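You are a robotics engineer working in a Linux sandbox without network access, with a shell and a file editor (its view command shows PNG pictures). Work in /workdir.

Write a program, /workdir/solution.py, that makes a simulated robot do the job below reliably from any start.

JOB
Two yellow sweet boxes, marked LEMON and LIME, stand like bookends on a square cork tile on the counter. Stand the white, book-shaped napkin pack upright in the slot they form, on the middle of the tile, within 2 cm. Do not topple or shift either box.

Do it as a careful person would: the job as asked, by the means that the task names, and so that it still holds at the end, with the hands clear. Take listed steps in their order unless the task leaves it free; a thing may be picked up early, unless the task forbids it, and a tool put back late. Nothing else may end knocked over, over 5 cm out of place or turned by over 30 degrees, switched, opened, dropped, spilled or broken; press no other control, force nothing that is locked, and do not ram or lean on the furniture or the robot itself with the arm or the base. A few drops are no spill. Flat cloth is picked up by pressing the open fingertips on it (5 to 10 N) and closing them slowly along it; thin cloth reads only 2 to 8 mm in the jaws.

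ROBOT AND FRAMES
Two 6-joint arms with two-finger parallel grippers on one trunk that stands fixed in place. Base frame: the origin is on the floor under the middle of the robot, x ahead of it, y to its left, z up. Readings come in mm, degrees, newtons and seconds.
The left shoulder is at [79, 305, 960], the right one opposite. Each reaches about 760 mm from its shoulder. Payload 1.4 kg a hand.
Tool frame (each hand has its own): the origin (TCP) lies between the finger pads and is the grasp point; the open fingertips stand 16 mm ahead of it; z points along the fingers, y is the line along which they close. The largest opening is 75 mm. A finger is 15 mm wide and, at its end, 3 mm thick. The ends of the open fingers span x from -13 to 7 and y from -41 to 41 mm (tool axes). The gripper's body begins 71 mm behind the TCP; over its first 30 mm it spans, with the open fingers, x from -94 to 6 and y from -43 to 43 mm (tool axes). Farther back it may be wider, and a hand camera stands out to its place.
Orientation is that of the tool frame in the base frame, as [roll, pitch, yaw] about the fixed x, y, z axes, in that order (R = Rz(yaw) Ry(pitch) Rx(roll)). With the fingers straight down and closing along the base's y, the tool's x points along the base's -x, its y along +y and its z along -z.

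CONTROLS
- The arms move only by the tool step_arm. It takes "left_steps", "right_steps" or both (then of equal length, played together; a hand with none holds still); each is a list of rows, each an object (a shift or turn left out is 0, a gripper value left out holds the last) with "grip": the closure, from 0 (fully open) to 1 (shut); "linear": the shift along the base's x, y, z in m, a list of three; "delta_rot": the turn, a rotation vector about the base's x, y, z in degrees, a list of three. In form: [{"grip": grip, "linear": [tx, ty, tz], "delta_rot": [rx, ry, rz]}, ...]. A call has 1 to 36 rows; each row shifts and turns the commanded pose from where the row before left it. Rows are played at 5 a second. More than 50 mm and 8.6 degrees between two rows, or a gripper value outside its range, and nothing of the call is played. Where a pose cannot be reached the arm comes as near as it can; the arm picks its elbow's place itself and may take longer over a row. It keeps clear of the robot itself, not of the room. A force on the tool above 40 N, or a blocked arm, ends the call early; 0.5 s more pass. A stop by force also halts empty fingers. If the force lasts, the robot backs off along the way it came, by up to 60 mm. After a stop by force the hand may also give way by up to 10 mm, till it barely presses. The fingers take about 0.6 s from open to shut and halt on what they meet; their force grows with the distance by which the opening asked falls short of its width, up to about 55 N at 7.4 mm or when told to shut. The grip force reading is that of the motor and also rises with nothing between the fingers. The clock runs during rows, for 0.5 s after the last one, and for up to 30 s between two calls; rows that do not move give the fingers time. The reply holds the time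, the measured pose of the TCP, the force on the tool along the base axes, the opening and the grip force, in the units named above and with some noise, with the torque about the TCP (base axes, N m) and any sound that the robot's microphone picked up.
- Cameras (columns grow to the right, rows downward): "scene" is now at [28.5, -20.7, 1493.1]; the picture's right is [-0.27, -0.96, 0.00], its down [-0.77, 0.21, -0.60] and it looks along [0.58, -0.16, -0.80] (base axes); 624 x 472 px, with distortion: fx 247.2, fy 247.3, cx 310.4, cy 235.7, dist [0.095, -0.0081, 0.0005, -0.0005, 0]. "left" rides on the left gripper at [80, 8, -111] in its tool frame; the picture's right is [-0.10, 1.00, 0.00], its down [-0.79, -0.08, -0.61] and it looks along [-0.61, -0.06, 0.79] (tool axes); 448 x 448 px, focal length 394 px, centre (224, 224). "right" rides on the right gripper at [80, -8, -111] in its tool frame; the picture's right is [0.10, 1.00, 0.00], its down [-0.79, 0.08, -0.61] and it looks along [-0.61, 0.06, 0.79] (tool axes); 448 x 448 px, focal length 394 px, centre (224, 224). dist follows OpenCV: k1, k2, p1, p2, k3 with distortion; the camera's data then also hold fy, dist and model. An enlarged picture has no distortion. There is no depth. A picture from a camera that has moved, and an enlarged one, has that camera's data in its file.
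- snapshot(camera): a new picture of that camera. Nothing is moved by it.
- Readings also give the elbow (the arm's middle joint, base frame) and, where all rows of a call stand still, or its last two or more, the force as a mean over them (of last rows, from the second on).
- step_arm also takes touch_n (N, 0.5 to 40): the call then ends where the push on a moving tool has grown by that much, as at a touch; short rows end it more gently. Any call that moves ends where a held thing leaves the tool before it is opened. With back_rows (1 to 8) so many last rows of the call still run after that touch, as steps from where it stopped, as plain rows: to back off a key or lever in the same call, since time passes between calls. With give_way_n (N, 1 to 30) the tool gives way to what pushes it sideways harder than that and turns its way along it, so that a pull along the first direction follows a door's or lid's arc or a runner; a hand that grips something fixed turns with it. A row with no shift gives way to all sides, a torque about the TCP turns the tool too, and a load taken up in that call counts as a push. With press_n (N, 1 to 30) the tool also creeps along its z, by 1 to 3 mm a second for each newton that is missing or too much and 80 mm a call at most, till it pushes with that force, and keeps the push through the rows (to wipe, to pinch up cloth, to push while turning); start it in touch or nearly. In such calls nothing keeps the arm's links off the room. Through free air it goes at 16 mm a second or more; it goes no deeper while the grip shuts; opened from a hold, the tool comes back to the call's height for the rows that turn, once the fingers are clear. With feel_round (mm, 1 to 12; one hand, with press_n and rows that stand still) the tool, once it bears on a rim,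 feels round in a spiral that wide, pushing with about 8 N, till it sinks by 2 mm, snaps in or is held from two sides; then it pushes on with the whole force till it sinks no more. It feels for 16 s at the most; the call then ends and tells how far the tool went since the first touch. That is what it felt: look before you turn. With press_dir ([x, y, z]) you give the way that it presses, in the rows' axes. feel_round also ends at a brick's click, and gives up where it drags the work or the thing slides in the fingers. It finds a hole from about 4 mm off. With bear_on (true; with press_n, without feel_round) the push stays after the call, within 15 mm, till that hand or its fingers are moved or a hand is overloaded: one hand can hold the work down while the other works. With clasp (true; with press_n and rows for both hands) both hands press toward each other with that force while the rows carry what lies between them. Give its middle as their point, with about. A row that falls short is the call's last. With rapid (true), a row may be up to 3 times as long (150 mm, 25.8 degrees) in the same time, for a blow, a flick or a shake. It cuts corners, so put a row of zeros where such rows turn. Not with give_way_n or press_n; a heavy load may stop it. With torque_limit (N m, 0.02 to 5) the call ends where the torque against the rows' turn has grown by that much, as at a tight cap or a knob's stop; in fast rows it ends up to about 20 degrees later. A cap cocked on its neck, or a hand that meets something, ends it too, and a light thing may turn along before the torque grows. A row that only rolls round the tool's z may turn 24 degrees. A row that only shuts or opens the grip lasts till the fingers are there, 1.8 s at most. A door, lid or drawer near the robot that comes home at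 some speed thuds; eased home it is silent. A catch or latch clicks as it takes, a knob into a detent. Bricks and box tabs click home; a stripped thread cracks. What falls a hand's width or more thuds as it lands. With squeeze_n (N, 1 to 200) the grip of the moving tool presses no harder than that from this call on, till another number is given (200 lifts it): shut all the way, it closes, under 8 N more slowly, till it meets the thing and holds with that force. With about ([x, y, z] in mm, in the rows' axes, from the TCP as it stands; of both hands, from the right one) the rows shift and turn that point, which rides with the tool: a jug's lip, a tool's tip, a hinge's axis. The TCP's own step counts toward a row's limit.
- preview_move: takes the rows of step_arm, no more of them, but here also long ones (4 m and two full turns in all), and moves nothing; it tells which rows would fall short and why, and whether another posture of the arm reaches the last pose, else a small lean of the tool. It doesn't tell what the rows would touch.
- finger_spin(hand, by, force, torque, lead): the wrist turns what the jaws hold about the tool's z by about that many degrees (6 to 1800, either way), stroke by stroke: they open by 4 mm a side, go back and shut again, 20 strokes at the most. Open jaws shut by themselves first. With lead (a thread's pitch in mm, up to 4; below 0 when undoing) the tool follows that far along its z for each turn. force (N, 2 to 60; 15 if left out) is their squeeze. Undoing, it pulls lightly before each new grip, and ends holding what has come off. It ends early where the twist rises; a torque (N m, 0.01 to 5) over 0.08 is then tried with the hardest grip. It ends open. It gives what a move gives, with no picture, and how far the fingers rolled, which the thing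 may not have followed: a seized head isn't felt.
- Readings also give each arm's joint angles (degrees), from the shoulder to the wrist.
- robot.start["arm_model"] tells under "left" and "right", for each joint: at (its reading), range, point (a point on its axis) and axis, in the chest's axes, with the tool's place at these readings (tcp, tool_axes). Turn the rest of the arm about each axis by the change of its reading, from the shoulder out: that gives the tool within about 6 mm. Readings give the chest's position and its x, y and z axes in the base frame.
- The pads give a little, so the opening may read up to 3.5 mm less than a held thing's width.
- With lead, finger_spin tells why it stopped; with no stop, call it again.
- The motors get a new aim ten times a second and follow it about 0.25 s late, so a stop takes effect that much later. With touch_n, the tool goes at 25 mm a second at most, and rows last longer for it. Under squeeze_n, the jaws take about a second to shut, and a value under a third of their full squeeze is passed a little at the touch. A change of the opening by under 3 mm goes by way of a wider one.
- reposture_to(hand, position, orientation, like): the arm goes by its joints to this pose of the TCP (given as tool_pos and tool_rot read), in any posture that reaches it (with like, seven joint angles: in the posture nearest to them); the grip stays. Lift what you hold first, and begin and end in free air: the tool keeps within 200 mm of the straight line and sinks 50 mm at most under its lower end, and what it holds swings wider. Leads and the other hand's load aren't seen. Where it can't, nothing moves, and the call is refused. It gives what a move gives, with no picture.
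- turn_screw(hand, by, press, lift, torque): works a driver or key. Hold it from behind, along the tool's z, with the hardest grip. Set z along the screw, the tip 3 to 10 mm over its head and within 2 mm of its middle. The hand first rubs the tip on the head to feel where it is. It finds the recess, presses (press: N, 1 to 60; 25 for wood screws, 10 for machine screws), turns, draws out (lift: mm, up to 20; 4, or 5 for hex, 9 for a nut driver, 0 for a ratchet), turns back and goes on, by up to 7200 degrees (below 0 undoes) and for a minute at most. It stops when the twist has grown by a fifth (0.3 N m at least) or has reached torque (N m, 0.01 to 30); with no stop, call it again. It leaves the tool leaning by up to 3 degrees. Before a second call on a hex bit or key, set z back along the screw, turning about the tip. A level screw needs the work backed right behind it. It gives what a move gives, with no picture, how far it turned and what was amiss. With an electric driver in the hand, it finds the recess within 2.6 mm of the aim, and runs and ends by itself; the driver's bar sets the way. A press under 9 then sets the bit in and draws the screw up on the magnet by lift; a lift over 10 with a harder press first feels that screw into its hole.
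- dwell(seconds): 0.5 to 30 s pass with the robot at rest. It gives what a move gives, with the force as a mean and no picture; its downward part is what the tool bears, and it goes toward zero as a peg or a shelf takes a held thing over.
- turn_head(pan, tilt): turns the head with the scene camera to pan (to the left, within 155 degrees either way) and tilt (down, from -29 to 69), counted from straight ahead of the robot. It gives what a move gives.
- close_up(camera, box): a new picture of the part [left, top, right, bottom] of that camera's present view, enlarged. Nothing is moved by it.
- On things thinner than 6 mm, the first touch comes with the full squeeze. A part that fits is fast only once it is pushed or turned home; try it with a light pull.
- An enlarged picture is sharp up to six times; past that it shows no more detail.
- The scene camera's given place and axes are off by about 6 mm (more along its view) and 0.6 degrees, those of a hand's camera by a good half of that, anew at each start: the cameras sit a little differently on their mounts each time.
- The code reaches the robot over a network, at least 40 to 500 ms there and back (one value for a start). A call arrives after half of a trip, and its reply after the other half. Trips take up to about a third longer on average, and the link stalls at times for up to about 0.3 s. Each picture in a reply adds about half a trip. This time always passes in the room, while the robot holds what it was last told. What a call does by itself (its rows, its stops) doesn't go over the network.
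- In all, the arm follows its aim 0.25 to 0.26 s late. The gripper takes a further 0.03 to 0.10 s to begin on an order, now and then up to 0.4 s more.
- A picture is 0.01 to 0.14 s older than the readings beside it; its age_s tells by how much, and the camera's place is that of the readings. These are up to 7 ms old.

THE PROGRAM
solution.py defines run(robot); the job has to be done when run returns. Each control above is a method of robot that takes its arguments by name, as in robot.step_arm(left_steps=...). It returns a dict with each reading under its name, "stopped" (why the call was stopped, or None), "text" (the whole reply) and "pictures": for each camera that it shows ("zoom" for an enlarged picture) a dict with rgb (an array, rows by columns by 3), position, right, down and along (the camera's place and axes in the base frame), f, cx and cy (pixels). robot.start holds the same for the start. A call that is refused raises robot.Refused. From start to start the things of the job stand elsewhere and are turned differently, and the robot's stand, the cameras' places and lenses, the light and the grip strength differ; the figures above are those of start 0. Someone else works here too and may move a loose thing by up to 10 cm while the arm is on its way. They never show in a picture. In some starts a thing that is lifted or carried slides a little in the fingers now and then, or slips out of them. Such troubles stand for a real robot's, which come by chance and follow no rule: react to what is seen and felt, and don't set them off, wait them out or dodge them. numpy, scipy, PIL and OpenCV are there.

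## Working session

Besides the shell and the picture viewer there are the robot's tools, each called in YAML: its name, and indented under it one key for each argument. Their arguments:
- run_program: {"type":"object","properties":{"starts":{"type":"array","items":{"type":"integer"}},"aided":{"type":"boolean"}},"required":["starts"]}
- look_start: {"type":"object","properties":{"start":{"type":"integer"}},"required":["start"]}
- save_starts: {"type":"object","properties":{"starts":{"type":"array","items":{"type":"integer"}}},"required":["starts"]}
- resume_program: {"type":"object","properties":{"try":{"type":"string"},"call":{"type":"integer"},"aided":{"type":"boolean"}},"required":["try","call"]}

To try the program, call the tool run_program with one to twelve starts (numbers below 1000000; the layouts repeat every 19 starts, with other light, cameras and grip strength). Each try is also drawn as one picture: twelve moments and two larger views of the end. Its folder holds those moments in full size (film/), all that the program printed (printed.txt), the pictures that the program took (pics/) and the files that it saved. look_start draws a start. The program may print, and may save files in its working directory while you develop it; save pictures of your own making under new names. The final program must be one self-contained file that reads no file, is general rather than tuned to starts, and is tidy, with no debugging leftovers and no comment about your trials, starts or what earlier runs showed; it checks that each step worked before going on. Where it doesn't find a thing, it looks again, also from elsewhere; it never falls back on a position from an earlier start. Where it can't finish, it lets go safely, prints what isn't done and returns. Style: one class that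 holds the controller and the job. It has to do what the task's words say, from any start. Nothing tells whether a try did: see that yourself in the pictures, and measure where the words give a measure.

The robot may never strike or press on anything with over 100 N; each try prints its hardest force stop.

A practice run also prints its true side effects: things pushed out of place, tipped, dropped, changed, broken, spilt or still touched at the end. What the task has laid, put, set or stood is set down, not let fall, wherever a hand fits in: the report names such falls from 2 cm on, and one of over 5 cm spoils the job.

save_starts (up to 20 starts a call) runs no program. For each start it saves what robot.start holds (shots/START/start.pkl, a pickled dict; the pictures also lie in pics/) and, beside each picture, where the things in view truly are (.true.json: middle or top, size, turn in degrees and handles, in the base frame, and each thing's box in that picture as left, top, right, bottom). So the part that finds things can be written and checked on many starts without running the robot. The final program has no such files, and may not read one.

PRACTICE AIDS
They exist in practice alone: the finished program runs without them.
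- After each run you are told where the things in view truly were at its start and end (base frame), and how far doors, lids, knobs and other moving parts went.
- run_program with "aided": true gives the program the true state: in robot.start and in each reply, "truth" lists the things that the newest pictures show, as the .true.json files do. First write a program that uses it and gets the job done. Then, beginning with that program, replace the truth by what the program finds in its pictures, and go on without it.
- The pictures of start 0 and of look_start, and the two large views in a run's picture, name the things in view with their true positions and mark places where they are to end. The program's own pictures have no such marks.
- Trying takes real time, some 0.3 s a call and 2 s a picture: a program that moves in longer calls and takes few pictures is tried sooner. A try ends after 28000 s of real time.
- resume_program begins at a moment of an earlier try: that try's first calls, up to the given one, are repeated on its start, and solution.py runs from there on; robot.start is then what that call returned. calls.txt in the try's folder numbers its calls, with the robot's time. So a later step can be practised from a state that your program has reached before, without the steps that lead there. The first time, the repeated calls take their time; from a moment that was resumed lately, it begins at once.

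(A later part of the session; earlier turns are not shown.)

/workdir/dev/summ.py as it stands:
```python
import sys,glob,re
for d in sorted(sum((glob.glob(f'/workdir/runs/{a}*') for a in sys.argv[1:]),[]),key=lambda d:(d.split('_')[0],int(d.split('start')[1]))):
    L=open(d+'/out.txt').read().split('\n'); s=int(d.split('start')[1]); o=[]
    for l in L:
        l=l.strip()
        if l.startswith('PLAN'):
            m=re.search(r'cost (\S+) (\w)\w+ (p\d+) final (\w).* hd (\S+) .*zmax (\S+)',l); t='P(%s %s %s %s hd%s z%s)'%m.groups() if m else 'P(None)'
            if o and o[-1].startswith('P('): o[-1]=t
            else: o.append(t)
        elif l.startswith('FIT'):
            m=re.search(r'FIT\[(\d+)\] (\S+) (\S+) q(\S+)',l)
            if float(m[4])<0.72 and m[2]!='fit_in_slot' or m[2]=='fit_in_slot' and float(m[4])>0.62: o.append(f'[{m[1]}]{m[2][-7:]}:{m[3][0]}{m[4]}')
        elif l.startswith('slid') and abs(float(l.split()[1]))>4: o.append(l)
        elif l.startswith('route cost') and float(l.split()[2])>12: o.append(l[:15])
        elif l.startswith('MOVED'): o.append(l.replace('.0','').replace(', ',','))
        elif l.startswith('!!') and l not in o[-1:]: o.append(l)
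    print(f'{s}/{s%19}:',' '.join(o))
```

run_program:
  starts: [142,143,152,154,156,163]
  aided: true

```text
start 142: the program ran to its end; ended at 81 s after 52 calls; force stops 0; side effects: none; picture: runs/012_start142/film.png
truly, at the start (base frame, mm): napkin pack middle [517.0, 112.0, 983.0], turned -180.0 degrees; cork tile magnet middle [572.0, -164.0, 922.0], turned 141.0 degrees; sweet box middle [617.0, -211.0, 965.0], turned 51.0 degrees; sweet box middle [525.0, -127.0, 965.0], turned 51.0 degrees; door release button middle [574.0, -346.0, 956.0], slid to -0.0 (shut 0.0, open 5.0); top kitchen chest drawer middle [694.0, 204.0, 784.0], slid to 0.0 (shut 0.0, open 455.0); second kitchen chest drawer middle [694.0, 204.0, 640.0], slid to 0.0 (shut 0.0, open 455.0); corner cupboard door middle [504.0, -397.0, 512.0], turned to 0.0 degrees (shut 0.0, open 108.0)
truly, at the end (base frame, mm): napkin pack middle [573.0, -165.0, 999.0], turned -130.0 degrees; cork tile magnet middle [572.0, -164.0, 922.0], turned 141.0 degrees; sweet box middle [618.0, -211.0, 965.0], turned 51.0 degrees; sweet box middle [525.0, -127.0, 965.0], turned 51.0 degrees; three key middle [552.0, -348.0, 1030.0], slid to -0.0 (shut 0.0, open 2.0); six key middle [552.0, -348.0, 1016.0], slid to -0.0 (shut 0.0, open 2.0); one minute key middle [553.0, -348.0, 1050.0], slid to -0.0 (shut 0.0, open 2.0); nine key middle [552.0, -348.0, 1000.0], slid to -0.0 (shut 0.0, open 2.0); melt key middle [553.0, -348.0, 1064.0], slid to -0.0 (shut 0.0, open 2.0); veg key middle [553.0, -348.0, 1078.0], slid to -0.0 (shut 0.0, open 2.0); start key middle [552.0, -348.0, 985.0], slid to -0.0 (shut 0.0, open 2.0); pizza key middle [553.0, -348.0, 1092.0], slid to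 -0.0 (shut 0.0, open 2.0); two key middle [574.0, -348.0, 1030.0], slid to -0.0 (shut 0.0, open 2.0); five key middle [573.0, -348.0, 1016.0], slid to -0.0 (shut 0.0, open 2.0); thirty second key middle [574.0, -348.0, 1050.0], slid to -0.0 (shut 0.0, open 2.0); eight key middle [573.0, -348.0, 1000.0], slid to -0.0 (shut 0.0, open 2.0)
truly, parts that move: door release button slides from 0 (shut) to 5 (open) mm: -0 at the start, -0 to -0 on the way, -0 at the end; top kitchen chest drawer slides from 0 (shut) to 455 (open) mm: 0 at the start, 0 to 0 on the way, 0 at the end; second kitchen chest drawer slides from 0 (shut) to 455 (open) mm: 0 at the start, 0 to 0 on the way, 0 at the end; corner cupboard door turns from 0 (shut) to 108 (open) degrees: 0 at the start, 0 to 0 on the way, 0 at the end; three key slides from 0 (shut) to 2 (open) mm: -0 at the start, -0 to -0 on the way, -0 at the end; one minute key slides from 0 (shut) to 2 (open) mm: -0 at the start, -0 to -0 on the way, -0 at the end; six key slides from 0 (shut) to 2 (open) mm: -0 at the start, -0 to -0 on the way, -0 at the end; melt key slides from 0 (shut) to 2 (open) mm: -0 at the start, -0 to -0 on the way, -0 at the end
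Done: the pack stands 3 mm from the middle of the tile.

start 143: the program ran to its end; ended at 147 s after 86 calls; force stops 0; side effects: none; picture: runs/012_start143/film.png
truly, at the start (base frame, mm): napkin pack middle [490.0, 294.0, 983.0], turned -180.0 degrees; cork tile magnet middle [616.0, -27.0, 922.0], turned -30.0 degrees; sweet box middle [564.0, 13.0, 965.0], turned -120.0 degrees; sweet box middle [668.0, -57.0, 965.0], turned -120.0 degrees; six key middle [502.0, -398.0, 1016.0], slid to -0.0 (shut 0.0, open 2.0); three key middle [502.0, -398.0, 1030.0], slid to -0.0 (shut 0.0, open 2.0); five key middle [523.0, -398.0, 1016.0], slid to -0.0 (shut 0.0, open 2.0); one minute key middle [503.0, -398.0, 1050.0], slid to -0.0 (shut 0.0, open 2.0); stop key middle [544.0, -398.0, 985.0], slid to -0.0 (shut 0.0, open 2.0); two key middle [524.0, -398.0, 1030.0], slid to -0.0 (shut 0.0, open 2.0); seven key middle [544.0, -398.0, 1000.0], slid to -0.0 (shut 0.0, open 2.0); melt key middle [503.0, -398.0, 1064.0], slid to -0.0 (shut 0.0, open 2.0); four key middle [545.0, -398.0, 1016.0], slid to -0.0 (shut 0.0, open 2.0); thirty second key middle [524.0, -398.0, 1050.0], slid to -0.0 (shut 0.0, open 2.0); veg key middle [503.0, -398.0, 1078.0], slid to -0.0 (shut 0.0, open 2.0); one key middle [545.0, -398.0, 1030.0], slid to -0.0 (shut 0.0, open 2.0)
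truly, at the end (base frame, mm): napkin pack middle [618.0, -35.0, 999.0], turned -121.0 degrees; cork tile magnet middle [616.0, -27.0, 922.0], turned -30.0 degrees; sweet box middle [564.0, 13.0, 965.0], turned -120.0 degrees; sweet box middle [668.0, -57.0, 965.0], turned -120.0 degrees; one minute key middle [503.0, -398.0, 1050.0], slid to -0.0 (shut 0.0, open 2.0); three key middle [502.0, -398.0, 1030.0], slid to -0.0 (shut 0.0, open 2.0); melt key middle [503.0, -398.0, 1064.0], slid to -0.0 (shut 0.0, open 2.0); veg key middle [503.0, -398.0, 1078.0], slid to -0.0 (shut 0.0, open 2.0); nine key middle [502.0, -398.0, 1000.0], slid to -0.0 (shut 0.0, open 2.0); pizza key middle [503.0, -398.0, 1092.0], slid to -0.0 (shut 0.0, open 2.0); start key middle [502.0, -398.0, 985.0], slid to -0.0 (shut 0.0, open 2.0); thirty second key middle [524.0, -398.0, 1050.0], slid to -0.0 (shut 0.0, open 2.0); soften key middle [524.0, -398.0, 1064.0], slid to -0.0 (shut 0.0, open 2.0); plate key middle [524.0, -398.0, 1078.0], slid to -0.0 (shut 0.0, open 2.0); potato key middle [524.0, -398.0, 1092.0], slid to -0.0 (shut 0.0, open 2.0); door release button middle [524.0, -396.0, 956.0], slid to -0.0 (shut 0.0, open 5.0)
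truly, parts that move: six key slides from 0 (shut) to 2 (open) mm: -0 at the start, -0 to -0 on the way, -0 at the end; three key slides from 0 (shut) to 2 (open) mm: -0 at the start, -0 to -0 on the way, -0 at the end; five key slides from 0 (shut) to 2 (open) mm: -0 at the start, -0 to -0 on the way, -0 at the end; one minute key slides from 0 (shut) to 2 (open) mm: -0 at the start, -0 to -0 on the way, -0 at the end; stop key slides from 0 (shut) to 2 (open) mm: -0 at the start, -0 to -0 on the way, -0 at the end; two key slides from 0 (shut) to 2 (open) mm: -0 at the start, -0 to -0 on the way, -0 at the end; seven key slides from 0 (shut) to 2 (open) mm: -0 at the start, -0 to -0 on the way, -0 at the end; melt key slides from 0 (shut) to 2 (open) mm: -0 at the start, -0 to -0 on the way, -0 at the end
Done: the pack stands 8 mm from the middle of the tile.

start 152: the program ran to its end; ended at 75 s after 49 calls; force stops 0; side effects: none; picture: runs/012_start152/film.png
truly, at the start (base frame, mm): napkin pack middle [434.0, 139.0, 983.0], turned -180.0 degrees; cork tile magnet middle [465.0, -178.0, 922.0], turned 50.0 degrees; sweet box middle [416.0, -222.0, 965.0], turned -40.0 degrees; sweet box middle [504.0, -132.0, 965.0], turned -40.0 degrees; door release button middle [474.0, -446.0, 956.0], slid to -0.0 (shut 0.0, open 5.0); melt key middle [453.0, -448.0, 1064.0], slid to -0.0 (shut 0.0, open 2.0); thirty second key middle [474.0, -448.0, 1050.0], slid to -0.0 (shut 0.0, open 2.0); one key middle [495.0, -448.0, 1030.0], slid to -0.0 (shut 0.0, open 2.0); veg key middle [453.0, -448.0, 1078.0], slid to -0.0 (shut 0.0, open 2.0); soften key middle [474.0, -448.0, 1064.0], slid to -0.0 (shut 0.0, open 2.0); ten second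 key middle [495.0, -448.0, 1050.0], slid to -0.0 (shut 0.0, open 2.0); pizza key middle [453.0, -448.0, 1092.0], slid to -0.0 (shut 0.0, open 2.0); plate key middle [474.0, -448.0, 1078.0], slid to -0.0 (shut 0.0, open 2.0); reheat key middle [495.0, -448.0, 1064.0], slid to -0.0 (shut 0.0, open 2.0); potato key middle [474.0, -448.0, 1092.0], slid to -0.0 (shut 0.0, open 2.0); drink key middle [495.0, -448.0, 1078.0], slid to -0.0 (shut 0.0, open 2.0)
truly, at the end (base frame, mm): napkin pack middle [463.0, -182.0, 999.0], turned 140.0 degrees; cork tile magnet middle [465.0, -178.0, 922.0], turned 50.0 degrees; sweet box middle [416.0, -222.0, 965.0], turned -40.0 degrees; sweet box middle [504.0, -132.0, 965.0], turned -40.0 degrees; one minute key middle [453.0, -448.0, 1050.0], slid to -0.0 (shut 0.0, open 2.0); three key middle [452.0, -448.0, 1030.0], slid to -0.0 (shut 0.0, open 2.0); melt key middle [453.0, -448.0, 1064.0], slid to -0.0 (shut 0.0, open 2.0); six key middle [452.0, -448.0, 1016.0], slid to -0.0 (shut 0.0, open 2.0); veg key middle [453.0, -448.0, 1078.0], slid to -0.0 (shut 0.0, open 2.0); nine key middle [452.0, -448.0, 1000.0], slid to -0.0 (shut 0.0, open 2.0); pizza key middle [453.0, -448.0, 1092.0], slid to -0.0 (shut 0.0, open 2.0); start key middle [452.0, -448.0, 985.0], slid to -0.0 (shut 0.0, open 2.0); thirty second key middle [474.0, -448.0, 1050.0], slid to -0.0 (shut 0.0, open 2.0); two key middle [474.0, -448.0, 1030.0], slid to -0.0 (shut 0.0, open 2.0); soften key middle [474.0, -448.0, 1064.0], slid to -0.0 (shut 0.0, open 2.0); five key middle [473.0, -448.0, 1016.0], slid to -0.0 (shut 0.0, open 2.0)
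truly, parts that move: door release button slides from 0 (shut) to 5 (open) mm: -0 at the start, -0 to -0 on the way, -0 at the end; melt key slides from 0 (shut) to 2 (open) mm: -0 at the start, -0 to -0 on the way, -0 at the end; thirty second key slides from 0 (shut) to 2 (open) mm: -0 at the start, -0 to -0 on the way, -0 at the end; one key slides from 0 (shut) to 2 (open) mm: -0 at the start, -0 to -0 on the way, -0 at the end; veg key slides from 0 (shut) to 2 (open) mm: -0 at the start, -0 to -0 on the way, -0 at the end; soften key slides from 0 (shut) to 2 (open) mm: -0 at the start, -0 to -0 on the way, -0 at the end; ten second key slides from 0 (shut) to 2 (open) mm: -0 at the start, -0 to -0 on the way, -0 at the end; pizza key slides from 0 (shut) to 2 (open) mm: -0 at the start, -0 to -0 on the way, -0 at the end
Done: the pack stands 5 mm from the middle of the tile.

start 154: the program ran to its end; ended at 152 s after 84 calls; force stops 0; side effects: none; picture: runs/012_start154/film.png
truly, at the start (base frame, mm): napkin pack middle [527.0, 189.0, 983.0], turned -180.0 degrees; cork tile magnet middle [451.0, -189.0, 922.0], turned -98.0 degrees; sweet box middle [469.0, -126.0, 965.0], turned 172.0 degrees; sweet box middle [442.0, -248.0, 965.0], turned 172.0 degrees; one minute key middle [453.0, -398.0, 1050.0], slid to -0.0 (shut 0.0, open 2.0); melt key middle [453.0, -398.0, 1064.0], slid to -0.0 (shut 0.0, open 2.0); veg key middle [453.0, -398.0, 1078.0], slid to -0.0 (shut 0.0, open 2.0); start key middle [452.0, -398.0, 985.0], slid to -0.0 (shut 0.0, open 2.0); pizza key middle [453.0, -398.0, 1092.0], slid to -0.0 (shut 0.0, open 2.0); soften key middle [474.0, -398.0, 1064.0], slid to -0.0 (shut 0.0, open 2.0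); plate key middle [474.0, -398.0, 1078.0], slid to -0.0 (shut 0.0, open 2.0); potato key middle [474.0, -398.0, 1092.0], slid to -0.0 (shut 0.0, open 2.0); door release button middle [474.0, -396.0, 956.0], slid to -0.0 (shut 0.0, open 5.0); reheat key middle [495.0, -398.0, 1064.0], slid to -0.0 (shut 0.0, open 2.0); drink key middle [495.0, -398.0, 1078.0], slid to -0.0 (shut 0.0, open 2.0); popcorn key middle [495.0, -398.0, 1092.0], slid to -0.0 (shut 0.0, open 2.0)
truly, at the end (base frame, mm): napkin pack middle [450.0, -187.0, 999.0], turned 172.0 degrees; cork tile magnet middle [451.0, -189.0, 922.0], turned -98.0 degrees; sweet box middle [469.0, -126.0, 965.0], turned 172.0 degrees; sweet box middle [442.0, -248.0, 965.0], turned 172.0 degrees; one minute key middle [453.0, -398.0, 1050.0], slid to -0.0 (shut 0.0, open 2.0); three key middle [452.0, -398.0, 1030.0], slid to -0.0 (shut 0.0, open 2.0); melt key middle [453.0, -398.0, 1064.0], slid to -0.0 (shut 0.0, open 2.0); six key middle [452.0, -398.0, 1016.0], slid to -0.0 (shut 0.0, open 2.0); veg key middle [453.0, -398.0, 1078.0], slid to -0.0 (shut 0.0, open 2.0); nine key middle [452.0, -398.0, 1000.0], slid to -0.0 (shut 0.0, open 2.0); pizza key middle [453.0, -398.0, 1092.0], slid to -0.0 (shut 0.0, open 2.0); start key middle [452.0, -398.0, 985.0], slid to -0.0 (shut 0.0, open 2.0); thirty second key middle [474.0, -398.0, 1050.0], slid to -0.0 (shut 0.0, open 2.0); two key middle [474.0, -398.0, 1030.0], slid to -0.0 (shut 0.0, open 2.0); soften key middle [474.0, -398.0, 1064.0], slid to -0.0 (shut 0.0, open 2.0); five key middle [473.0, -398.0, 1016.0], slid to -0.0 (shut 0.0, open 2.0)
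truly, parts that move: one minute key slides from 0 (shut) to 2 (open) mm: -0 at the start, -0 to -0 on the way, -0 at the end; melt key slides from 0 (shut) to 2 (open) mm: -0 at the start, -0 to -0 on the way, -0 at the end; veg key slides from 0 (shut) to 2 (open) mm: -0 at the start, -0 to -0 on the way, -0 at the end; start key slides from 0 (shut) to 2 (open) mm: -0 at the start, -0 to -0 on the way, -0 at the end; pizza key slides from 0 (shut) to 2 (open) mm: -0 at the start, -0 to -0 on the way, -0 at the end; soften key slides from 0 (shut) to 2 (open) mm: -0 at the start, -0 to -0 on the way, -0 at the end; plate key slides from 0 (shut) to 2 (open) mm: -0 at the start, -0 to -0 on the way, -0 at the end; potato key slides from 0 (shut) to 2 (open) mm: -0 at the start, -0 to -0 on the way, -0 at the end
Done: the pack stands 2 mm from the middle of the tile.

start 156: the program ran to its end; ended at 66 s after 48 calls; force stops 0; side effects: none; picture: runs/012_start156/film.png
truly, at the start (base frame, mm): napkin pack middle [512.0, 26.0, 983.0], turned -180.0 degrees; cork tile magnet middle [624.0, -196.0, 922.0], turned 131.0 degrees; sweet box middle [660.0, -251.0, 965.0], turned 41.0 degrees; sweet box middle [585.0, -150.0, 965.0], turned 41.0 degrees; melt key middle [453.0, -448.0, 1064.0], slid to -0.0 (shut 0.0, open 2.0); thirty second key middle [474.0, -448.0, 1050.0], slid to -0.0 (shut 0.0, open 2.0); veg key middle [453.0, -448.0, 1078.0], slid to -0.0 (shut 0.0, open 2.0); soften key middle [474.0, -448.0, 1064.0], slid to -0.0 (shut 0.0, open 2.0); ten second key middle [495.0, -448.0, 1050.0], slid to -0.0 (shut 0.0, open 2.0); pizza key middle [453.0, -448.0, 1092.0], slid to -0.0 (shut 0.0, open 2.0); plate key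 middle [474.0, -448.0, 1078.0], slid to -0.0 (shut 0.0, open 2.0); reheat key middle [495.0, -448.0, 1064.0], slid to -0.0 (shut 0.0, open 2.0); potato key middle [474.0, -448.0, 1092.0], slid to -0.0 (shut 0.0, open 2.0); drink key middle [495.0, -448.0, 1078.0], slid to -0.0 (shut 0.0, open 2.0); popcorn key middle [495.0, -448.0, 1092.0], slid to -0.0 (shut 0.0, open 2.0); corner cupboard door middle [404.0, -497.0, 512.0], turned to 0.0 degrees (shut 0.0, open 108.0)
truly, at the end (base frame, mm): napkin pack middle [627.0, -202.0, 999.0], turned -140.0 degrees; cork tile magnet middle [624.0, -196.0, 922.0], turned 131.0 degrees; sweet box middle [660.0, -251.0, 965.0], turned 41.0 degrees; sweet box middle [585.0, -150.0, 965.0], turned 41.0 degrees; three key middle [452.0, -448.0, 1030.0], slid to -0.0 (shut 0.0, open 2.0); one minute key middle [453.0, -448.0, 1050.0], slid to -0.0 (shut 0.0, open 2.0); six key middle [452.0, -448.0, 1016.0], slid to -0.0 (shut 0.0, open 2.0); melt key middle [453.0, -448.0, 1064.0], slid to -0.0 (shut 0.0, open 2.0); nine key middle [452.0, -448.0, 1000.0], slid to -0.0 (shut 0.0, open 2.0); veg key middle [453.0, -448.0, 1078.0], slid to -0.0 (shut 0.0, open 2.0); pizza key middle [453.0, -448.0, 1092.0], slid to -0.0 (shut 0.0, open 2.0); start key middle [452.0, -448.0, 985.0], slid to -0.0 (shut 0.0, open 2.0); two key middle [474.0, -448.0, 1030.0], slid to -0.0 (shut 0.0, open 2.0); thirty second key middle [474.0, -448.0, 1050.0], slid to -0.0 (shut 0.0, open 2.0); five key middle [473.0, -448.0, 1016.0], slid to -0.0 (shut 0.0, open 2.0); soften key middle [474.0, -448.0, 1064.0], slid to -0.0 (shut 0.0, open 2.0)
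truly, parts that move: melt key slides from 0 (shut) to 2 (open) mm: -0 at the start, -0 to -0 on the way, -0 at the end; thirty second key slides from 0 (shut) to 2 (open) mm: -0 at the start, -0 to -0 on the way, -0 at the end; veg key slides from 0 (shut) to 2 (open) mm: -0 at the start, -0 to -0 on the way, -0 at the end; soften key slides from 0 (shut) to 2 (open) mm: -0 at the start, -0 to -0 on the way, -0 at the end; ten second key slides from 0 (shut) to 2 (open) mm: -0 at the start, -0 to -0 on the way, -0 at the end; pizza key slides from 0 (shut) to 2 (open) mm: -0 at the start, -0 to -0 on the way, -0 at the end; plate key slides from 0 (shut) to 2 (open) mm: -0 at the start, -0 to -0 on the way, -0 at the end; reheat key slides from 0 (shut) to 2 (open) mm: -0 at the start, -0 to -0 on the way, -0 at the end
Done: the pack stands 8 mm from the middle of the tile.

start 163: the program ran to its end; ended at 114 s after 72 calls; force stops 0; side effects: none; picture: runs/012_start163/film.png
truly, at the start (base frame, mm): napkin pack middle [442.0, 6.0, 983.0], turned -180.0 degrees; cork tile magnet middle [458.0, -237.0, 922.0], turned -109.0 degrees; sweet box middle [487.0, -178.0, 965.0], turned 161.0 degrees; sweet box middle [438.0, -294.0, 965.0], turned 161.0 degrees; melt key middle [453.0, -448.0, 1064.0], slid to -0.0 (shut 0.0, open 2.0); thirty second key middle [474.0, -448.0, 1050.0], slid to -0.0 (shut 0.0, open 2.0); veg key middle [453.0, -448.0, 1078.0], slid to -0.0 (shut 0.0, open 2.0); soften key middle [474.0, -448.0, 1064.0], slid to -0.0 (shut 0.0, open 2.0); ten second key middle [495.0, -448.0, 1050.0], slid to -0.0 (shut 0.0, open 2.0); pizza key middle [453.0, -448.0, 1092.0], slid to -0.0 (shut 0.0, open 2.0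); plate key middle [474.0, -448.0, 1078.0], slid to -0.0 (shut 0.0, open 2.0); reheat key middle [495.0, -448.0, 1064.0], slid to -0.0 (shut 0.0, open 2.0); potato key middle [474.0, -448.0, 1092.0], slid to -0.0 (shut 0.0, open 2.0); drink key middle [495.0, -448.0, 1078.0], slid to -0.0 (shut 0.0, open 2.0); popcorn key middle [495.0, -448.0, 1092.0], slid to -0.0 (shut 0.0, open 2.0); top kitchen chest drawer middle [594.0, 104.0, 784.0], slid to 0.0 (shut 0.0, open 455.0)
truly, at the end (base frame, mm): napkin pack middle [454.0, -240.0, 999.0], turned 161.0 degrees; cork tile magnet middle [458.0, -237.0, 922.0], turned -109.0 degrees; sweet box middle [488.0, -178.0, 965.0], turned 161.0 degrees; sweet box middle [439.0, -294.0, 965.0], turned 161.0 degrees; one minute key middle [453.0, -448.0, 1050.0], slid to -0.0 (shut 0.0, open 2.0); melt key middle [453.0, -448.0, 1064.0], slid to -0.0 (shut 0.0, open 2.0); three key middle [452.0, -448.0, 1030.0], slid to -0.0 (shut 0.0, open 2.0); veg key middle [453.0, -448.0, 1078.0], slid to -0.0 (shut 0.0, open 2.0); six key middle [452.0, -448.0, 1016.0], slid to -0.0 (shut 0.0, open 2.0); pizza key middle [453.0, -448.0, 1092.0], slid to -0.0 (shut 0.0, open 2.0); nine key middle [452.0, -448.0, 1000.0], slid to -0.0 (shut 0.0, open 2.0); start key middle [452.0, -448.0, 985.0], slid to -0.0 (shut 0.0, open 2.0); thirty second key middle [474.0, -448.0, 1050.0], slid to -0.0 (shut 0.0, open 2.0); two key middle [474.0, -448.0, 1030.0], slid to -0.0 (shut 0.0, open 2.0); soften key middle [474.0, -448.0, 1064.0], slid to -0.0 (shut 0.0, open 2.0); five key middle [473.0, -448.0, 1016.0], slid to -0.0 (shut 0.0, open 2.0)
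truly, parts that move: melt key slides from 0 (shut) to 2 (open) mm: -0 at the start, -0 to -0 on the way, -0 at the end; thirty second key slides from 0 (shut) to 2 (open) mm: -0 at the start, -0 to -0 on the way, -0 at the end; veg key slides from 0 (shut) to 2 (open) mm: -0 at the start, -0 to -0 on the way, -0 at the end; soften key slides from 0 (shut) to 2 (open) mm: -0 at the start, -0 to -0 on the way, -0 at the end; ten second key slides from 0 (shut) to 2 (open) mm: -0 at the start, -0 to -0 on the way, -0 at the end; pizza key slides from 0 (shut) to 2 (open) mm: -0 at the start, -0 to -0 on the way, -0 at the end; plate key slides from 0 (shut) to 2 (open) mm: -0 at the start, -0 to -0 on the way, -0 at the end; reheat key slides from 0 (shut) to 2 (open) mm: -0 at the start, -0 to -0 on the way, -0 at the end
Looking again: the pack has slid too far in the fingers.
Done: the pack stands 4 mm from the middle of the tile.
```

```bash
cd /workdir; python dev/summ.py 012; python dev/sd.py 012 | sed -E 's/ +/ /g; s/\[ /[/g; s/\. / /g; s/\.\]/]/g; s/ \]/]/g'
```

```text
142/9: [0]best_of:S0.68 P(22.5 r p70 T hd52 z89) [8]sight:S0.68 P(22.6 r p70 T hd52 z92) [17]sight:S0.00 MOVED box0 [617,-211,965] 51 -> [618,-211,965] 51 at 44 [23]best_of:S0.67 [24]best_of:S0.68 [26]in_slot:P0.94
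143/10: P(13.8 r p75 T hd60 z46) slid -4.5 [38]best_of:S0.63 [39]in_slot:P0.92
152/0: P(14.2 l p65 T hd-40 z46) [21]best_of:S0.69 [22]in_slot:P0.94
154/2: P(11.4 r p55 T hd-9 z46) [32]sight:S0.00 [40]best_of:S0.71 [41]in_slot:P0.91
156/4: P(13.1 r p60 T hd40 z46) [21]best_of:S0.67 [22]in_slot:P0.94
163/11: P(13.2 r p55 T hd-19 z46) slid 29.0 !! the pack has slid too far in the fingers P(12.6 r p55 T hd-19 z46) [27]sight:S0.00 MOVED box1 [438,-294,965] 161 -> [439,-294,965] 161 at 65 MOVED box0 [487,-178,965] 161 -> [488,-178,965] 161 at 66 [36]in_slot:P0.91
142 r p70 hd 52 final [-0.2 -1.4] bel [0.1 -0] cal [-0.3 -1.4] seen [0.4 -0.4 0.8 0.2 0 -0.1]
143 r p75 hd 60 final [-5.9 -5.7] bel [-0.1 -1.6] cal [-4.9 -3.7] seen [-0.9 0.1 -0.2 -0.1 0.6 -0.2]
152 l p65 hd -40 final [1 -4.3] bel [1.3 -1.1] cal [-1.7 -3.1] seen [-0.5 -0.4 -0.5 0.3 1.1 0.1]
154 r p55 hd -9 final [-1.5 2.8] bel [-0.6 -0.8] cal [-1.7 2.5] seen [-0.7 0.3 -1.6 -0.1 0.8 -0]
156 r p60 hd 40 final [-1.6 -6.5] bel [1 -1.9] cal [-2.7 -3.2] seen [-0.2 -0.3 -0.2 -0.3 1.1 0]Traceback (most recent call last):
  File "/workdir/dev/sd.py", line 18, in <module>
    if np.hypot(*(r[4]-tg)[:2])>35: continue
                  ~^^^
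TypeError: 'NoneType' object is not subscriptable
```

```bash
cd /workdir/dev; ls; cat build.sh; wc -l p?_*.py; cat p1_base.py p2_arm.py
```

```text
__pycache__
build.sh
cal.pkl
devlog.py
ed.py
fits.py
geo.py
kin.py
lib.py
mock.py
mont.py
p1_base.py
p2_arm.py
p3_vision.py
p4_room.py
p5_plan.py
p6_job.py
sd.py
show.sh
summ.py
t_cal.py
t_cal2.py
t_disp.py
t_edge.py
t_edge2.py
t_hand.py
t_head.py
t_moved.py
t_plan.py
t_replan.py
t_room.py
t_wide.py
t_zoom.py
xbase.py
#!/bin/bash
cd /workdir/dev; cat p[0-9]_*.py "$@" > ../solution.py; python -m py_compile ../solution.py; wc -l ../solution.py
  112 p1_base.py
   93 p2_arm.py
  278 p3_vision.py
   36 p4_room.py
  213 p5_plan.py
  362 p6_job.py
 1094 total
"""Stand the napkin pack in the slot between the two sweet boxes.

The head camera finds the pack, the slot and the free room on the counter.  A
hand lines itself up with its own camera, grips the pack across its thickness,
carries it low and slides it into the slot like a book.  Where one arm cannot
reach both places, the pack is stood on the counter in between and taken anew.

Lengths are in mm and angles in degrees; poses are 4 x 4 matrices.
"""
from collections import namedtuple
from itertools import product

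import cv2
import numpy as np
from scipy.linalg import block_diag
from scipy.ndimage import distance_transform_edt
from scipy.spatial.transform import Rotation

UP = np.array([0.0, 0.0, 1.0])
RANDOM = np.random.default_rng(0)

# The things of the job.  The slot's frame lies on the counter under the middle
# of the tile, with x along the boxes and y from LEMON to LIME.
COUNTER_Z = 914.0
PACK_SIZE = np.array([76.0, 48.0, 138.0])
PACK_ROUNDING = 6.0
BOX_SIZE = np.array([150.0, 28.0, 80.0])
LEMON_AT = np.array([-8.7, -65.0, 51.0])
LIME_AT = np.array([0.0, 60.0, 51.0])
SLOT_MIDDLE = (LEMON_AT[1] + LIME_AT[1]) / 2
TILE_SIZE = np.array([147.0, 158.0, 11.0])
TILE_TOP = 16.0


# ---------------------------------------------------------------- geometry

def unit(v):
    return v / np.maximum(np.linalg.norm(v, axis=-1, keepdims=True), 1e-9)


def dot(a, b):
    return np.sum(a * b, axis=-1)


def wrap(angle, period=360.0):
    return (angle + period / 2) % period - period / 2


def pose_of(position, axes):
    position = np.asarray(position, float)
    pose = np.zeros(np.broadcast_shapes(position.shape[:-1], axes.shape[:-2]) + (4, 4))
    pose[..., :3, :3], pose[..., :3, 3], pose[..., 3, 3] = axes, position, 1.0
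    return pose


def turn(axis, angle):
    """Pose that turns about x, y or z (0, 1, 2)."""
    angle = np.radians(angle)
    i, j = (axis + 1) % 3, (axis + 2) % 3
    pose = np.zeros(np.shape(angle) + (4, 4)) + np.eye(4)
    pose[..., i, i] = pose[..., j, j] = np.cos(angle)
    pose[..., j, i], pose[..., i, j] = np.sin(angle), -np.sin(angle)
    return pose


def shift(x=0.0, y=0.0, z=0.0):
    return pose_of(np.stack(np.broadcast_arrays(x, y, z), -1), np.eye(3))


def level_pose(x, y, z, heading):
    return shift(x, y, z) @ turn(2, heading)


def nudge(six):
    """Pose from a shift and a rotation vector."""
    return pose_of(six[..., :3], Rotation.from_rotvec(six[..., 3:6], degrees=True).as_matrix())


def turn_between(a, b):
    """Rotation vector, in base axes, that takes pose a to pose b."""
    return Rotation.from_matrix(b[:3, :3] @ a[:3, :3].T).as_rotvec(degrees=True)


def carry_points(pose, points):
    return points @ np.swapaxes(pose[..., :3, :3], -1, -2) + pose[..., None, :3, 3]


def heading_of(vector):
    return np.degrees(np.arctan2(vector[..., 1], vector[..., 0]))


def lean_of(pose):
    return np.degrees(np.arccos(min(1.0, abs(pose[2, 2]))))


def corners(size, centre=0.0):
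    return np.array(list(product((-0.5, 0.5), repeat=3))) * size + centre


def lattice(size, counts, centre=0.0):
    lines = [np.linspace(-s / 2, s / 2, n) if n > 1 else [0.0] for s, n in zip(size, counts)]
    return np.array(list(product(*lines))) + centre


inverse = np.linalg.inv

# The ways in which the pack can rest, and the half turn that leaves its shape as it is.
STANDING = shift(z=PACK_SIZE[2] / 2)
ON_TILE = shift(z=TILE_TOP) @ STANDING
ON_SIDE = shift(z=PACK_SIZE[0] / 2) @ turn(1, 90.0)
FLAT = shift(z=PACK_SIZE[1] / 2) @ turn(1, 90.0) @ turn(2, 90.0)
EITHER_FACE = turn(2, np.array([0.0, 180.0]))


# -------------------------------------------------------------------- arms
# Joints are counted alike on both arms: swing to the left, shoulder, elbow,
# wrist pitch, wrist bend to the left, roll about the fingers.

SIDES = {"left": 1.0, "right": -1.0}
JOINT_RANGE = np.array([[-110, 110], [-75, 118], [2, 170], [-88, 88], [-88, 88], [-118, 118]], float)
UPPER_ARM, FOREARM, FOREARM_KINK, WRIST_LINK = 264.0, 252.2, 13.76, 74.0
WRIST_TO_TOOL = np.array([44.0, 0.0, 166.3])
CAMERA_AT = np.array([80.0, 0.0, -111.0])

# An arm's error: offsets of its six joints, a shift of the tool and a shift of the base.
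ERROR_SPREAD = np.array([1.2, 1.2, 1.2, 3.0, 3.0, 4.5, 3.0, 1.5, 3.5, 9.0, 8.0, 2.0])
ERROR_DRIFT = np.array([0.1, 0.15, 0.15, 0.3, 0.3, 0.3, 0.1, 0.1, 0.1, 0.8, 0.8, 0.8])


def mirrored(balls):
    return balls + [(x, -y, z, radius) for x, y, z, radius in balls if y]


# Balls (x, y, z, radius) that fill the forearm, the wrist and the hand with its camera.
ARM_BALLS = [np.array(mirrored(balls), float) for balls in (
    [(0, 0, 0, 38), (-15, 0, -65, 30), (-30, 0, -130, 30)],
    [(0, 0, 0, 36), (-58, 0, 0, 38)],
    [(0, 30, 9, 8), (-6, 32, -8, 11), (-10, 38, -28, 13), (-40, 38, -28, 13), (-12, 50, -54, 16),
     (-44, 50, -54, 16), (-76, 50, -54, 16), (-20, 22, -80, 27), (-68, 22, -80, 27), (-44, 0, -118, 35),
     (10, 0, -118, 15), (45, 0, -118, 15), (86, 9, -118, 19)])]
BALL_RADII = np.concatenate([balls[:, 3] for balls in ARM_BALLS])


def arm_base(hand):
    return np.array([60.0, 300.0 * SIDES[hand], 960.0])


def arm_frames(hand, joints):
    """Poses of the elbow, the forearm's end, the wrist and the tool."""
    q = np.moveaxis(joints, -1, 0)
    elbow = level_pose(*arm_base(hand), q[0]) @ shift(x=20.0) @ turn(1, q[1]) @ shift(z=UPPER_ARM)
    forearm = elbow @ turn(1, q[2] - FOREARM_KINK) @ shift(z=FOREARM)
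    wrist = forearm @ turn(1, q[3] + FOREARM_KINK) @ shift(z=WRIST_LINK)
    return elbow, forearm, wrist, wrist @ turn(0, -q[4]) @ turn(2, q[5]) @ shift(*WRIST_TO_TOOL)


def arm_joints(hand, tool, offsets=0.0):
    """Joint readings for tool poses, and the room left to the arm's limits (below 0: out of reach)."""
    across, fingers = tool[..., :3, 0], tool[..., :3, 2]
    wrist = tool[..., :3, 3] - tool[..., :3, :3] @ WRIST_TO_TOOL - arm_base(hand)
    out = unit(wrist * [1, 1, 0])
    left = np.cross(UP, out)
    slope = np.arctan2(dot(fingers, out), fingers[..., 2]) % (2 * np.pi)
    link = out * np.sin(slope)[..., None] + UP * np.cos(slope)[..., None]
    unrolled = np.cross(left, link)
    end = wrist - WRIST_LINK * link - 20.0 * out
    span = np.linalg.norm(end, axis=-1)
    shoulder = np.arctan2(dot(end, out), end[..., 2]) - np.arccos(np.clip(
        (span ** 2 + UPPER_ARM ** 2 - FOREARM ** 2) / (2 * span * UPPER_ARM), -1, 1))
    elbow = np.radians(FOREARM_KINK) + np.arccos(np.clip(
        (span ** 2 - UPPER_ARM ** 2 - FOREARM ** 2) / (2 * UPPER_ARM * FOREARM), -1, 1))
    joints = np.degrees(np.stack([
        np.arctan2(out[..., 1], out[..., 0]), shoulder, elbow, slope - shoulder - elbow,
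        np.arcsin(np.clip(dot(fingers, left), -1, 1)),
        np.arctan2(dot(np.cross(unrolled, across), fingers), dot(unrolled, across))], -1)) - offsets
    room = np.minimum(joints - JOINT_RANGE[:, 0], JOINT_RANGE[:, 1] - joints).min(-1)
    return joints, np.minimum(room, (UPPER_ARM + FOREARM - span) / 2)


def tool_pose(x, y, z, heading, pitch):
    """Tool pose with level jaws; pitch is 0 with the fingers down and 90 with them level."""
    return level_pose(x, y, z, heading) @ turn(1, 180.0 - np.asarray(pitch))


def true_pose(hand, reading, error):
    """Where the tool is when it reads as given."""
    tool = arm_frames(hand, arm_joints(hand, reading)[0] + error[..., :6])[3]
    return pose_of(error[..., 9:12], np.eye(3)) @ tool @ pose_of(error[..., 6:9], np.eye(3))


def joints_for(hand, tool, error):
    """The joint readings at which the tool truly has a pose, and the room left to the limits."""
    return arm_joints(hand, shift(*-error[9:12]) @ tool @ shift(*-error[6:9]), error[:6])


def arm_balls(hand, tool):
    _, forearm, wrist, _ = arm_frames(hand, arm_joints(hand, tool)[0])
    return np.concatenate([carry_points(frame, balls[:, :3])
                           for frame, balls in zip((forearm, wrist, tool), ARM_BALLS)], -2)


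def hand_hulls(width):
    """The gripper's body and its two fingers, as they block the hand's own camera."""
    finger = np.vstack([corners([14, 3, 0], [0, 1.5, 16]), corners([88, 22, 0], [-44, 11, -50])]) + [0, width / 2, 0]
    return [corners([80, 100, 44], [-46, 0, -79]), finger, finger * [1, -1, 1]]
```

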